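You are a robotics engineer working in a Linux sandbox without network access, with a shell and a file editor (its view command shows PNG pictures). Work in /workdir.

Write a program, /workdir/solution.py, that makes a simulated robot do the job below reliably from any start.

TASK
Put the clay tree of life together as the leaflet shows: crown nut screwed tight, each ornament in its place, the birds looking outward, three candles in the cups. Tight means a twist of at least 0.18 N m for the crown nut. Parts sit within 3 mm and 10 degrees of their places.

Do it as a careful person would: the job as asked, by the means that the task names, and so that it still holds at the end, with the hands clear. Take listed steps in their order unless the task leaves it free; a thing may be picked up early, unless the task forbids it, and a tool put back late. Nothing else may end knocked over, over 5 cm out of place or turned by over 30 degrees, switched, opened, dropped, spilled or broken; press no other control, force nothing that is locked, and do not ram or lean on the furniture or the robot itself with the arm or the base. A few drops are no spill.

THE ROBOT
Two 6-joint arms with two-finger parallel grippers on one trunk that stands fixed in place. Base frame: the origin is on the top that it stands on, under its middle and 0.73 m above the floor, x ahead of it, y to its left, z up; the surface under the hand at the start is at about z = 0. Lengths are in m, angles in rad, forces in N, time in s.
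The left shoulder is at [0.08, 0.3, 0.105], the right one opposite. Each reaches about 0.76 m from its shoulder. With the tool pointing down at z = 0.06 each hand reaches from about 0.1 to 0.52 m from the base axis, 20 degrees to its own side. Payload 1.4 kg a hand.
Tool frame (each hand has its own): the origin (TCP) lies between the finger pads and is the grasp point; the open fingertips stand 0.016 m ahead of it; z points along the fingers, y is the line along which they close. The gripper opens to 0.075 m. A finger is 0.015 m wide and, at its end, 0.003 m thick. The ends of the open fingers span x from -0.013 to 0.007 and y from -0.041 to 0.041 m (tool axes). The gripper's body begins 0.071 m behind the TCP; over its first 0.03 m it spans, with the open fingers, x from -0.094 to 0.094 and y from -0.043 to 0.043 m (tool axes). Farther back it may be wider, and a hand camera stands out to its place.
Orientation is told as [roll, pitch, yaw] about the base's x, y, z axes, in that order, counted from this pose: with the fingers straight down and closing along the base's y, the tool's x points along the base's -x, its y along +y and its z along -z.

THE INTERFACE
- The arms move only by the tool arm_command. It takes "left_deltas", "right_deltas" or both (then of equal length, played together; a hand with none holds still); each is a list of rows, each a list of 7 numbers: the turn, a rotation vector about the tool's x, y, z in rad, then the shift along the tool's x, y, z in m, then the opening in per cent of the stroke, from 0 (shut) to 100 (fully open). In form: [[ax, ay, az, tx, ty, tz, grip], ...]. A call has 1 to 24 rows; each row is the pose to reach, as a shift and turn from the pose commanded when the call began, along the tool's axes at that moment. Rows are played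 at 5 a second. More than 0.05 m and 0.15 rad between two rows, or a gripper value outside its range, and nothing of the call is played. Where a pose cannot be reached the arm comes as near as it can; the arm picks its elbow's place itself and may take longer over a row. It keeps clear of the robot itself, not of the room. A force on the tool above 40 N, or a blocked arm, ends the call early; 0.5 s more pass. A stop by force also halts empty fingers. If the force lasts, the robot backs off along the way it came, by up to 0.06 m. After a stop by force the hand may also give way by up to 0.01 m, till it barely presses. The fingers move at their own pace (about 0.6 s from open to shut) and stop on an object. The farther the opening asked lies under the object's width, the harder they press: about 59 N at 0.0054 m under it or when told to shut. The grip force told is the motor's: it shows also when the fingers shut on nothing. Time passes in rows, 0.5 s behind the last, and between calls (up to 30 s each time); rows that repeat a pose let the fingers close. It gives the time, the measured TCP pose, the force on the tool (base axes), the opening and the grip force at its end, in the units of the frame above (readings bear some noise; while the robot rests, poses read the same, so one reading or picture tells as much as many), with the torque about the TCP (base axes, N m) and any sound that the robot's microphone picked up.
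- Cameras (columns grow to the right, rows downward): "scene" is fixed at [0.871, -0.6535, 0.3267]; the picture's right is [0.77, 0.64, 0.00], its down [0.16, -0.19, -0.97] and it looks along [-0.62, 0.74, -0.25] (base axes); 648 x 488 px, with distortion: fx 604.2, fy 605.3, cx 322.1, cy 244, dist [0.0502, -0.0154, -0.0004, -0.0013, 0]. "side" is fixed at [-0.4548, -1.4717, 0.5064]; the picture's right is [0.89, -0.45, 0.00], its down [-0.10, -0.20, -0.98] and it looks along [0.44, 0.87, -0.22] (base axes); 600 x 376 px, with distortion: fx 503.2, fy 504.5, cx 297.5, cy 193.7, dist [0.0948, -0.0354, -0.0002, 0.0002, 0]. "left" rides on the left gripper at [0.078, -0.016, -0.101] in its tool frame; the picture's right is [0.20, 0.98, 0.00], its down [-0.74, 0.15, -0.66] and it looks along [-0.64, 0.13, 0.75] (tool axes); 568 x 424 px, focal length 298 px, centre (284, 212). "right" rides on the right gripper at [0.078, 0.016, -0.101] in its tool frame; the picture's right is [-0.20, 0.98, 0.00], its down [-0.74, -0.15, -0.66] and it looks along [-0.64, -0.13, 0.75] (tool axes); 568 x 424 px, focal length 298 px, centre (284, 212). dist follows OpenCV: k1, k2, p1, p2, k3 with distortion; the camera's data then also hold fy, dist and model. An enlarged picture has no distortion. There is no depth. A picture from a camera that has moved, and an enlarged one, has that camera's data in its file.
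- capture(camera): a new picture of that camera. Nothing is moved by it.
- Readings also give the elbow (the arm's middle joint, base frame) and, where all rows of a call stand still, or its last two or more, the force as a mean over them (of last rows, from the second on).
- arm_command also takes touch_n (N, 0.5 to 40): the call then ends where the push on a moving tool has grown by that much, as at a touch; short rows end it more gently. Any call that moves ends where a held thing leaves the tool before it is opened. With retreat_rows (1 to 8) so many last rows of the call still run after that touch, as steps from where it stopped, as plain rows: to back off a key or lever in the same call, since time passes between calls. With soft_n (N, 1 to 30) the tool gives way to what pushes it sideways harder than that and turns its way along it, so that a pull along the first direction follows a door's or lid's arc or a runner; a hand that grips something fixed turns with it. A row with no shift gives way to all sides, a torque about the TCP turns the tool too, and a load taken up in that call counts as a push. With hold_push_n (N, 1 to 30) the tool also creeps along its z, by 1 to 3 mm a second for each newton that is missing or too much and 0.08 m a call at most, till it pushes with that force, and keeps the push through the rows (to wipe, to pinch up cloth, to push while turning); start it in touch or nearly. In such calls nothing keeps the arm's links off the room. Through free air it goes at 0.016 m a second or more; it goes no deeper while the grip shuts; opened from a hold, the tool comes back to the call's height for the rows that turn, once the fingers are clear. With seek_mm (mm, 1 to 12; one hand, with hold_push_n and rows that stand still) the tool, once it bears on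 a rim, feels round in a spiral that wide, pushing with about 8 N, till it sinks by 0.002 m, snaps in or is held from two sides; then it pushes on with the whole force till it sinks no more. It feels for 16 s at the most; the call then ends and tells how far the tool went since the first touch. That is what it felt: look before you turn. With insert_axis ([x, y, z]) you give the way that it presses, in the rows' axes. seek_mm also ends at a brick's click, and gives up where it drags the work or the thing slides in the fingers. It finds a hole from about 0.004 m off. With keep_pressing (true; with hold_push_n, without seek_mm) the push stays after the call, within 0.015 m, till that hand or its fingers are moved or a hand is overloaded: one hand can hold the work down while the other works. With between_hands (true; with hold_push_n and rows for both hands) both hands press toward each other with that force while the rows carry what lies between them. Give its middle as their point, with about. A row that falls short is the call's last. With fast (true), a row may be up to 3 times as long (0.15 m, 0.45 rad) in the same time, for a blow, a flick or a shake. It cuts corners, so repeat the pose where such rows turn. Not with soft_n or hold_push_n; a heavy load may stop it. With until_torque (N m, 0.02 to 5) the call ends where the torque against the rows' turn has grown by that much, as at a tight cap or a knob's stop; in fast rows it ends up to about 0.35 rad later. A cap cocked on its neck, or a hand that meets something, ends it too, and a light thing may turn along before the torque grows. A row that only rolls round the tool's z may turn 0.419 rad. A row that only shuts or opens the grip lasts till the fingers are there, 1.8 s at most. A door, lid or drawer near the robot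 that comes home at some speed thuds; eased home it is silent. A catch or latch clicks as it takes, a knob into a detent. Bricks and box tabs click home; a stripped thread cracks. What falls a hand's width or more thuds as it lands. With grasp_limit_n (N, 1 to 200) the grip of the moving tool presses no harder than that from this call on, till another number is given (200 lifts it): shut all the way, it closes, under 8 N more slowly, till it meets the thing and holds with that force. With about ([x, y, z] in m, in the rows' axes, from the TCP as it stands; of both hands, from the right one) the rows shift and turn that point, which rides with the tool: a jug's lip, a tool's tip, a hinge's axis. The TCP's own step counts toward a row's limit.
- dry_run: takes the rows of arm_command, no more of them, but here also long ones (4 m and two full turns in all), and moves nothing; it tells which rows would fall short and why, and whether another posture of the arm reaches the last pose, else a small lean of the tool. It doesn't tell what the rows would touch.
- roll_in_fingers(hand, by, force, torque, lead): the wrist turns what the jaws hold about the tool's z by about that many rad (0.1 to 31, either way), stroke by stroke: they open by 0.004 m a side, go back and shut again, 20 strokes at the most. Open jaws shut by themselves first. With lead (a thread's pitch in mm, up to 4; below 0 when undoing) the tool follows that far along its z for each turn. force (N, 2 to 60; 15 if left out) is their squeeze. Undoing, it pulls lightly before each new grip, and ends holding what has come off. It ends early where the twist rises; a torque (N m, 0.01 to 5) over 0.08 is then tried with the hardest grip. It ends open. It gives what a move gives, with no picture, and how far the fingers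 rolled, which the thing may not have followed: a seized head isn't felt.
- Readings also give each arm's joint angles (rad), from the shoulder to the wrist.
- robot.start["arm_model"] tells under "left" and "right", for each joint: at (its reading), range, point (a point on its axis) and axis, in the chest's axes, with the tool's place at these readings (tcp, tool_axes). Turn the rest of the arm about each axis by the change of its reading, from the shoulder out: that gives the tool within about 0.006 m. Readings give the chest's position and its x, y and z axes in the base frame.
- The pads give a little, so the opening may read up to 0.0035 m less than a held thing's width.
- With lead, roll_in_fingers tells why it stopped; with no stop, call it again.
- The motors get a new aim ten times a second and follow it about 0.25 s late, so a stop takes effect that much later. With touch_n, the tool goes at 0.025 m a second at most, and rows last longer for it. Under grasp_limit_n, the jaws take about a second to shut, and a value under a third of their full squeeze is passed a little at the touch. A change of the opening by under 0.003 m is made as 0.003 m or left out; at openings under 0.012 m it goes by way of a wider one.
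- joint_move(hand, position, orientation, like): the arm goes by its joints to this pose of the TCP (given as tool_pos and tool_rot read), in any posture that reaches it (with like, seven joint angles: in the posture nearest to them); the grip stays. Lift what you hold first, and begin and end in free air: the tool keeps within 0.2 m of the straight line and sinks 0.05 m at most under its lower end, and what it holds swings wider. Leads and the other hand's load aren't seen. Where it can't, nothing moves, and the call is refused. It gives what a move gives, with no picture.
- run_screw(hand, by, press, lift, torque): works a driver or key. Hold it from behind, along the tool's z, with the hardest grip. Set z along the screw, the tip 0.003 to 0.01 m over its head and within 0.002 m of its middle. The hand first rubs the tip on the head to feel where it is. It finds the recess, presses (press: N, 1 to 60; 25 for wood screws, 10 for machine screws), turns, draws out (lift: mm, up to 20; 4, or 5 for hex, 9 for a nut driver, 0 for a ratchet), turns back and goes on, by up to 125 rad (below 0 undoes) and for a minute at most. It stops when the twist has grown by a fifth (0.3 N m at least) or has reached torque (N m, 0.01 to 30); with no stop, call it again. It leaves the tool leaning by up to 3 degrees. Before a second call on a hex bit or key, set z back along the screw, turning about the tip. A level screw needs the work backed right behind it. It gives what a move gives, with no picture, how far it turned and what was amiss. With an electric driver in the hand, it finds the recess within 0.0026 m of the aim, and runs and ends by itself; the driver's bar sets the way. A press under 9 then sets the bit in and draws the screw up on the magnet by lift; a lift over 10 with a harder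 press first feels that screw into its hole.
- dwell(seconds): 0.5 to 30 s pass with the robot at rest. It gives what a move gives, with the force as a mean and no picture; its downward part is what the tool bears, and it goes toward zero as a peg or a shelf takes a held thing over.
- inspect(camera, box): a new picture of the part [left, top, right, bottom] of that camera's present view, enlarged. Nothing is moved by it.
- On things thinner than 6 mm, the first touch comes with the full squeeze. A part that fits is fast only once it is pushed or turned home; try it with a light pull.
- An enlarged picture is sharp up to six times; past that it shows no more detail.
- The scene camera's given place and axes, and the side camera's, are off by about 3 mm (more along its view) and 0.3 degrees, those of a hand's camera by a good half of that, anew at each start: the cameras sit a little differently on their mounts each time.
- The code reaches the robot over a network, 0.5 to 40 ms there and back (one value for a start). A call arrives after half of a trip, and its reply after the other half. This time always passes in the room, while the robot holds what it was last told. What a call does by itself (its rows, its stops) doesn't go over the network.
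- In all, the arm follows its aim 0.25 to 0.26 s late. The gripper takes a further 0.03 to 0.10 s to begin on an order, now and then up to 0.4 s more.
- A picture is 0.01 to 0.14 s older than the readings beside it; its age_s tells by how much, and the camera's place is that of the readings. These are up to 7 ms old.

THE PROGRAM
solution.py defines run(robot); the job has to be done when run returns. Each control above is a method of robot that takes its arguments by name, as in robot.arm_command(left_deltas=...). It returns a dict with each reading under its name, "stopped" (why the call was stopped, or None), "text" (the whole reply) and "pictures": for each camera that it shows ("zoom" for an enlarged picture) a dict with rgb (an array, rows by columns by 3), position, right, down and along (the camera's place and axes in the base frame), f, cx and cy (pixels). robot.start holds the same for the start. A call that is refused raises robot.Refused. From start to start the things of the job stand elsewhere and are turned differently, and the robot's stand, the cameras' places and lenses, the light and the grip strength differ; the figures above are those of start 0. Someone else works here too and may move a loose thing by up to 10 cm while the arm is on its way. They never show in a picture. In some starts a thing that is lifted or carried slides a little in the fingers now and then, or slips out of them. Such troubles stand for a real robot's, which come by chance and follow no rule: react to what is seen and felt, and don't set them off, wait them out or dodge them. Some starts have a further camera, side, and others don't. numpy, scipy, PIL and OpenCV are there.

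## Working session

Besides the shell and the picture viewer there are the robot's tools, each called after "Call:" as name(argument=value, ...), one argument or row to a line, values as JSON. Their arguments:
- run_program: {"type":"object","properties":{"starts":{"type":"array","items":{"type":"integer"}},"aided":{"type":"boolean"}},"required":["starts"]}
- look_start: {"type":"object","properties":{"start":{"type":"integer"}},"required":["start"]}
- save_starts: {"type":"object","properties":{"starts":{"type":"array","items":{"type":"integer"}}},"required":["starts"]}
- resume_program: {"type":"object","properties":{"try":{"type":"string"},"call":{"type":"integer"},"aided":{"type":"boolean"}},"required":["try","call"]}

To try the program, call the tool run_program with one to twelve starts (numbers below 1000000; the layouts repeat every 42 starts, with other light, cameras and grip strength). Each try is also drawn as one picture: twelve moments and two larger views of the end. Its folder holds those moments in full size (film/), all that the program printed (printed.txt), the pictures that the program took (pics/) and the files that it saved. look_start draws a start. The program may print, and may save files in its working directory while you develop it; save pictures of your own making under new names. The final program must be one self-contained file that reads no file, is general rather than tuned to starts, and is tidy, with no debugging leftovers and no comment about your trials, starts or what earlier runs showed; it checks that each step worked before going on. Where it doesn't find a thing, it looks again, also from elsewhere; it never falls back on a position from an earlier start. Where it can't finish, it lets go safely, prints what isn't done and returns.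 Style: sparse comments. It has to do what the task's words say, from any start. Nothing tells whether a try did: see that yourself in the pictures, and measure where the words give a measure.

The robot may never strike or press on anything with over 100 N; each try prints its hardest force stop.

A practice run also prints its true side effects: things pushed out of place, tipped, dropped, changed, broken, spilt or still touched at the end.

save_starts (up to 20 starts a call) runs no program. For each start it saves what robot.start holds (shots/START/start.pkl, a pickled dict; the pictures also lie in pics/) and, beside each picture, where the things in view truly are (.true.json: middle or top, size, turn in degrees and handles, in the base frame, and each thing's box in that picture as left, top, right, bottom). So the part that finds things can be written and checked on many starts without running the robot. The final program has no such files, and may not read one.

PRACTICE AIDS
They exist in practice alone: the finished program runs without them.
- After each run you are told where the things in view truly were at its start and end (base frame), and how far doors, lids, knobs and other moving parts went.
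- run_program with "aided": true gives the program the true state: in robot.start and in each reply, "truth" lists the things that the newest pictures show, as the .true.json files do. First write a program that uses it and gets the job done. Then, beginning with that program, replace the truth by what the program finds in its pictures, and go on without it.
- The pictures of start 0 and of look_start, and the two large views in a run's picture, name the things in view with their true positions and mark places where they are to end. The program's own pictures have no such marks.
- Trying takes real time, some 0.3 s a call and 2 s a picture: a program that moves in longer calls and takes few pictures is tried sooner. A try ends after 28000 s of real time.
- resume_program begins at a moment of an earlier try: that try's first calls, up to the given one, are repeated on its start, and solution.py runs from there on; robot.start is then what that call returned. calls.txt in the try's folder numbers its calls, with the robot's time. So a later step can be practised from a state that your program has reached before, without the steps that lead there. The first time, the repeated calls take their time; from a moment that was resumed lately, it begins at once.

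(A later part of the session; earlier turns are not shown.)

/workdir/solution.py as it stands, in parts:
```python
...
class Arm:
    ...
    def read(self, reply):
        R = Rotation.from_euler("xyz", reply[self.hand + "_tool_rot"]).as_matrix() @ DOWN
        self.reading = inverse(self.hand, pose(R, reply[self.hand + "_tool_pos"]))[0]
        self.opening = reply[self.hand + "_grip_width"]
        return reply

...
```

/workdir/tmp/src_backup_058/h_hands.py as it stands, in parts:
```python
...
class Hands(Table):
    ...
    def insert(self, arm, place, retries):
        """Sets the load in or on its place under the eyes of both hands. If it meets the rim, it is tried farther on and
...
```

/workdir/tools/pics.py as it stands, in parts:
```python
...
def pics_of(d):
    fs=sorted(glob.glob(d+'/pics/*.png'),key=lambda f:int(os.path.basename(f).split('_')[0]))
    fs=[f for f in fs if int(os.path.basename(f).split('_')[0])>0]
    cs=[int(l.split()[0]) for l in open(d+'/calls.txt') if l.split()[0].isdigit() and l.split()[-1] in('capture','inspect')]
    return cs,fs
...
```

View /workdir/runs/059_start3014/film.png

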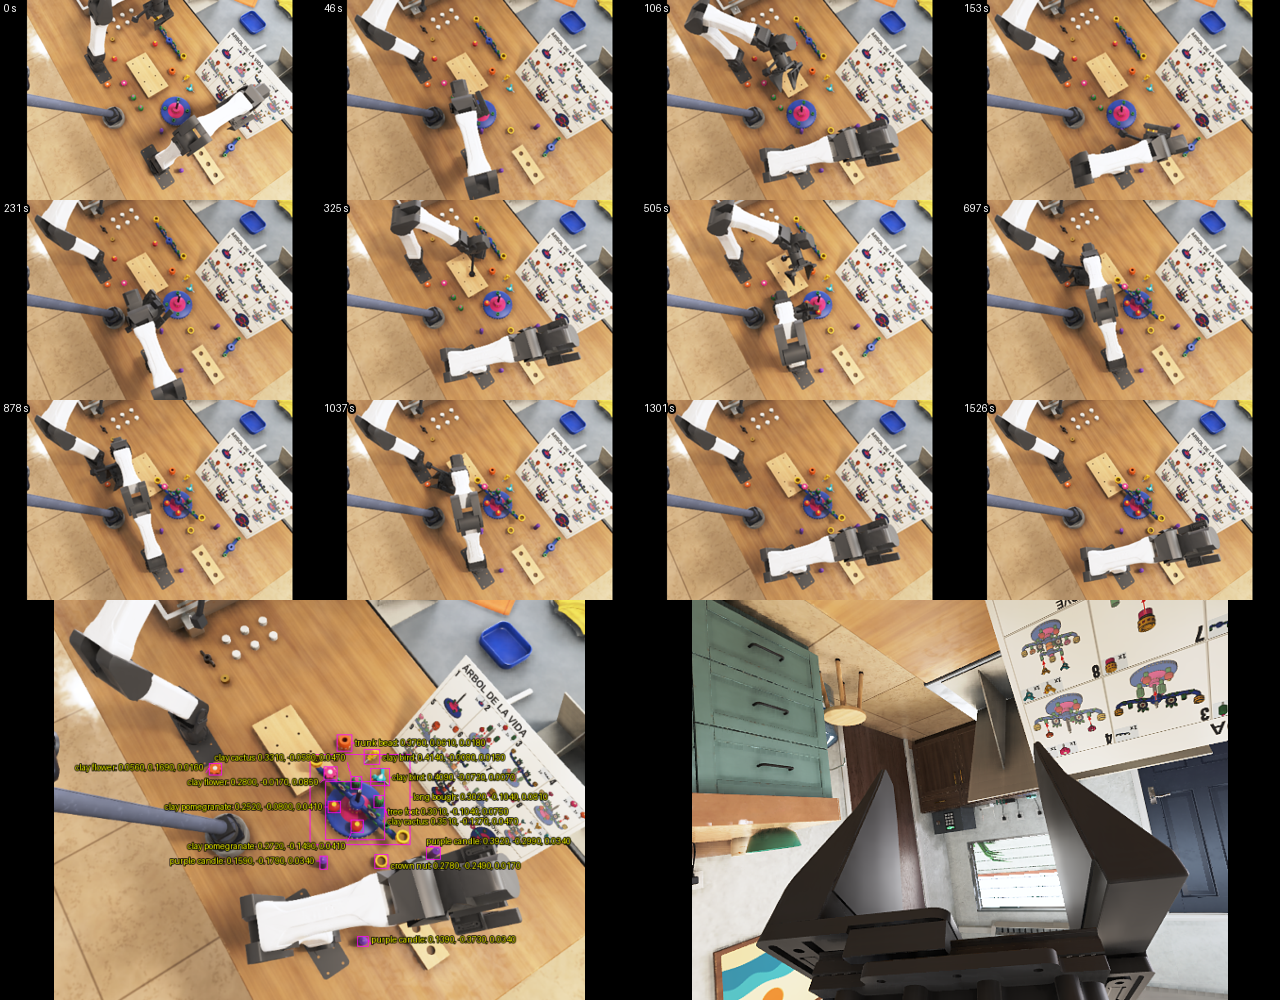

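```bash
cd /workdir && python - <<'EOF'
import cv2,glob,os,numpy as np,sys
sys.path.insert(0,'tools')
from pics import pics_of
cs,ff=pics_of('runs/059_start3014'); cs=cs[len(cs)-len(ff):]
sel=[(c,f) for c,f in zip(cs,ff) if c>=395 and 'zoom' in f]
print(len(sel),[c for c,f in sel])
sel=sel[::max(1,len(sel)//24)][:24]
ims=[]
for c,f in sel:
    im=cv2.resize(cv2.imread(f),(227,170)); cv2.putText(im,str(c),(3,16),0,0.6,(255,255,255),2); ims.append(im)
while len(ims)%6: ims.append(ims[0]*0)
cv2.imwrite('tmp/m.png',np.vstack([np.hstack(ims[k:k+6]) for k in range(0,len(ims),6)]))
EOF
for d in runs/054_start2216 runs/046_start1292; do grep -a "carry\|!!" $d/log.txt | sed -n '/carry orange/,$p' | sed 's/000000000[0-9]*//; s/\[call \([0-9]*\).*/c\1/' | cut -c1-200 | head -11; echo; done; sed -n '/def send/,/def follow/p' src/e_arm.py; ls runs/054_start2216/state_*orange*
```

```text
90 [395, 398, 399, 401, 402, 406, 407, 411, 412, 415, 418, 421, 426, 430, 431, 433, 434, 435, 436, 437, 438, 441, 442, 443, 444, 445, 446, 451, 452, 455, 458, 460, 463, 466, 467, 469, 470, 472, 473, 479, 480, 484, 485, 488, 490, 501, 503, 505, 518, 529, 540, 542, 544, 557, 559, 562, 566, 575, 578, 581, 592, 594, 597, 599, 610, 612, 614, 627, 630, 633, 636, 647, 658, 660, 663, 666, 677, 688, 690, 692, 705, 708, 710, 713, 727, 729, 732, 743, 746, 749]
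  carry orange flower [ 65.2 165.3  17.7] tilt 0 right cost 6.9 w 29.5 in part 10 on table 10 -> orange flower [ 331.7 -176.3   69. ] c423
   !! REACH 428 right hand out of reach, approached as far as the arm can: row 2 (row 2: the arm would meet the robot's body; short by 0.006 m and 0.0 rad)
  !! TROUBLE Trouble the arm was stopped ['carry', 'take', '__enter__', 'hand_at', 'follow_up'] c429
  carry orange flower [ 65.1 168.   17.7] tilt 0 right cost 7.81 w 29.5 in part 30 on table 30 -> orange flower [ 331.7 -176.3   69. ] c442
   !! REACH 448 right hand out of reach, approached as far as the arm can: row 2 (row 2: the arm would meet the robot's body; short by 0.006 m and 0.0 rad)
  !! TROUBLE Trouble the arm was stopped ['carry', 'take', '__enter__', 'hand_at', 'follow_up'] c449
  carry orange flower [ 65.5 165.9  17.7] tilt 0 right cost 8.5 w 29.5 in part 40 on table 40 -> orange flower [ 331.7 -176.3   69. ] c463
   !! STOP 475 stopped in row 4 (right hand): the held thing left the tool; the commanded pose is now the measured one
  !! TROUBLE Trouble the orange flower left the fingers ['carry', 'take', 'bear', 'follow_up'] c476
  !! TROUBLE NoWay the orange flower cannot be reached ['_run_code', '<module>', 'run', 'work', 'fill'] c494
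  carry orange flower [ 72.4 175.4  10.8] tilt 59 left cost 15.5 w 28.0 in part 82 on table 30 -> free spot [372.6 185.9   1.7] c509

  carry orange flower [ 63.9 165.4  17.7] tilt 0 right cost 6.74 w 29.5 in part 10 on table 10 -> orange flower [ 332.2 -175.8   69. ] c370
   !! REACH 375 right hand out of reach, approached as far as the arm can: row 2 (row 2: the arm would meet the robot's body; short by 0.011 m and 0.017 rad)
  !! TROUBLE Trouble the arm was stopped ['carry', 'take', '__enter__', 'hand_at', 'follow_up'] c376
  carry orange flower [ 65.3 166.7  17.7] tilt 0 right cost 7.46 w 29.5 in part 30 on table 30 -> orange flower [ 332.2 -175.8   69. ] c388
   !! REACH 399 right hand out of reach, approached as far as the arm can: row 1 (row 1: the arm would meet the robot's body; short by 0.005 m and 0.0 rad)
  !! TROUBLE Trouble the arm was stopped ['carry', 'take', '__enter__', 'hand_at', 'follow_up'] c399
  carry orange flower [ 65.4 164.6  17.7] tilt 0 right cost 7.7 w 29.5 in part 30 on table 30 -> orange flower [ 332.2 -175.8   69. ] c412
   !! REACH 421 right hand out of reach, approached as far as the arm can: row 1 (row 1: the arm would meet the robot's body; short by 0.014 m and 0.0 rad)
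  !! TROUBLE Trouble the arm was stopped ['carry', 'take', '__enter__', 'hand_at', 'follow_up'] c422
  carry orange flower [ 65.4 166.1  17.7] tilt 0 right cost 8.64 w 29.5 in part 10 on table 10 -> orange flower [ 332.2 -175.8   69. ] c433
   !! REACH 436 right hand out of reach, approached as far as the arm can: row 3 (row 3: the arm would meet the robot's body; short by 0.01 m and 0.0 rad)

    def send(self, aims, **options):
        """Plays commanded tool poses; tells whether they ran to their end."""
        steps = []
        for A, B in zip([self.aim] + aims, aims):
            x = gap(A, B)
            count = int(max(norm(x[:3]) / 0.145, norm(x[3:]) / 0.049)) + 1
            steps += [nudged(A, x * k / count) for k in range(1, count)] + [B]
        for first in range(0, len(steps), 24):
            part = steps[first:first + 24]
            rows = [[*turn_of(D[:3, :3]).tolist(), *D[:3, 3].tolist(), float(np.clip(100 * self.grip / STROKE, 0, 100))]
                    for D in inv(self.aim) @ np.array(part)]
            self.reply = self.read(self.robot.arm_command(**{self.hand + "_deltas": rows}, **options))
            self.aim = part[-1]
            if self.reply["stopped"] or "out of reach" in self.reply["text"]:
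                self.aim, self.adrift = forward(self.hand, self.reading + self.bias), True
                return False
        return True

    def follow(self, postures, pace=1.0, rest=1, free=True, **options):
runs/054_start2216/state_0423_fill_orange_flower.pkl
runs/054_start2216/state_0431_recover_orange_flower.pkl
runs/054_start2216/state_0442_fill_orange_flower.pkl
runs/054_start2216/state_0451_recover_orange_flower.pkl
runs/054_start2216/state_0463_fill_orange_flower.pkl
runs/054_start2216/state_0476_recover_orange_flower.pkl
runs/054_start2216/state_0494_fill_orange_flower.pkl
runs/054_start2216/state_0494_recover_orange_flower.pkl
runs/054_start2216/state_0509_fill_orange_flower.pkl
runs/054_start2216/state_0518_recover_orange_flower.pkl
runs/054_start2216/state_0527_fill_orange_flower.pkl
runs/054_start2216/state_0537_recover_orange_flower.pkl
runs/054_start2216/state_0548_fill_orange_flower.pkl
runs/054_start2216/state_0556_recover_orange_flower.pkl
runs/054_start2216/state_0563_fill_orange_flower.pkl
runs/054_start2216/state_0575_recover_orange_flower.pkl
runs/054_start2216/state_0585_fill_orange_flower.pkl
runs/054_start2216/state_0593_recover_orange_flower.pkl
runs/054_start2216/state_0602_fill_orange_flower.pkl
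runs/054_start2216/state_0614_recover_orange_flower.pkl
runs/054_start2216/state_0626_fill_orange_flower.pkl
runs/054_start2216/state_0634_recover_orange_flower.pkl
runs/054_start2216/state_0643_fill_orange_flower.pkl
runs/054_start2216/state_0652_recover_orange_flower.pkl
runs/054_start2216/state_0664_fill_orange_flower.pkl
runs/054_start2216/state_0672_recover_orange_flower.pkl
runs/054_start2216/state_0681_fill_orange_flower.pkl
runs/054_start2216/state_0691_recover_orange_flower.pkl
runs/054_start2216/state_0703_fill_orange_flower.pkl
runs/054_start2216/state_0711_recover_orange_flower.pkl
runs/054_start2216/state_0720_fill_orange_flower.pkl
runs/054_start2216/state_0730_recover_orange_flower.pkl
runs/054_start2216/state_0743_fill_orange_flower.pkl
```

View /workdir/tmp/m.png

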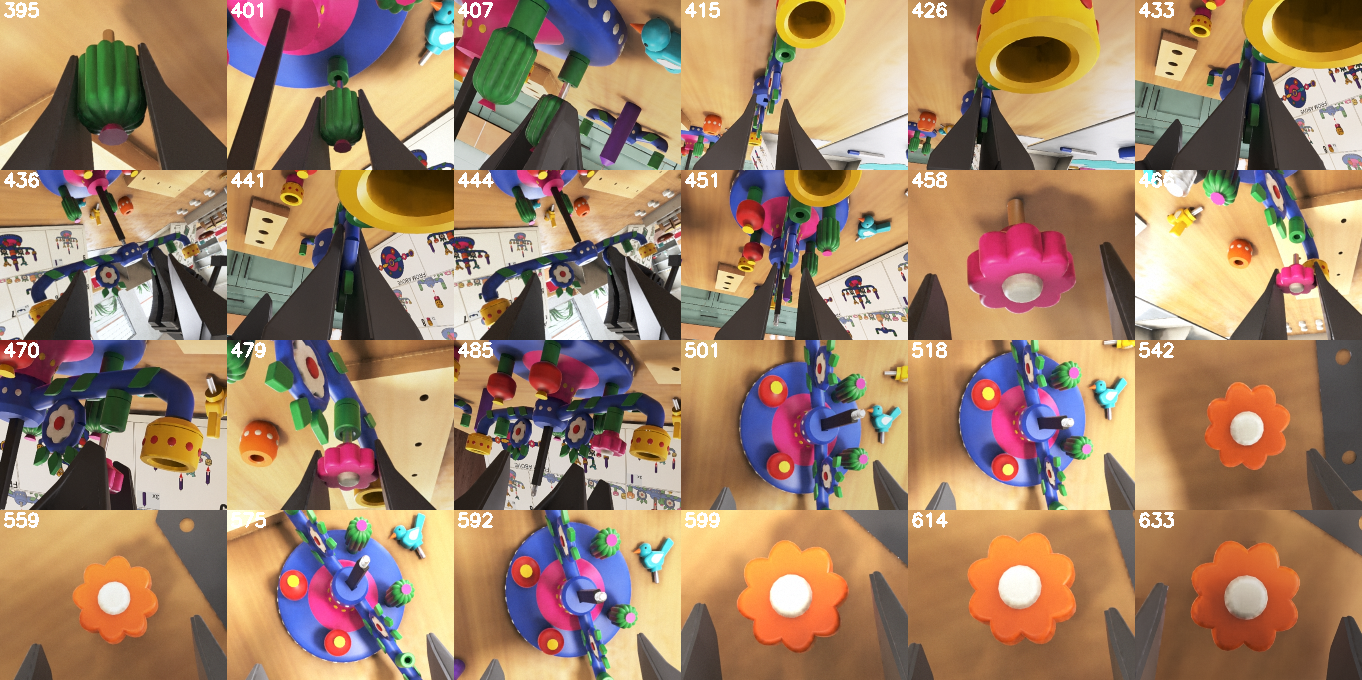

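```bash
cd /workdir && cmp solution.py tmp/final_059.py && cmp solution.py runs/059_start3010/solution.py && echo same; python -c "import ast;ast.parse(open('solution.py').read())" && grep -n "^def run\|^import\|^from" solution.py | wc -l; grep -c "left the fingers" runs/059_*/printed.txt; python - <<'EOF'
import cv2,glob,numpy as np
ims=[]
for d in sorted(glob.glob('runs/059_*')):
    im=cv2.imread(d+'/film.png'); im=cv2.resize(im[400:600,985:1255],(351,260),interpolation=cv2.INTER_CUBIC); cv2.putText(im,d[-4:],(3,20),0,0.7,(255,255,255),2); ims.append(im)
cv2.imwrite('tmp/m.png',np.vstack([np.hstack(ims[:5]),np.hstack(ims[5:])]))
EOF
```

```text
same
15
runs/059_start3010/printed.txt:0
runs/059_start3011/printed.txt:1
runs/059_start3012/printed.txt:0
runs/059_start3013/printed.txt:0
runs/059_start3014/printed.txt:0
runs/059_start3015/printed.txt:1
runs/059_start3016/printed.txt:0
runs/059_start3017/printed.txt:2
runs/059_start3018/printed.txt:1
runs/059_start3019/printed.txt:0
```

View /workdir/tmp/m.png

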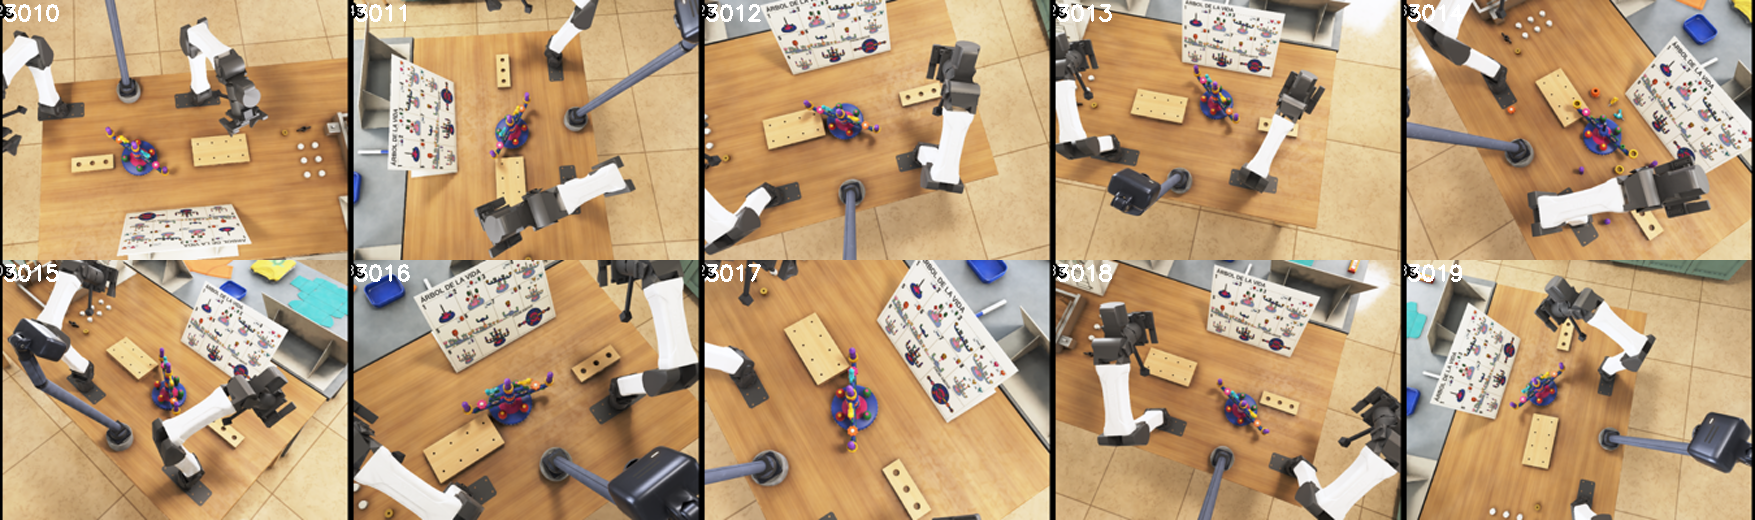

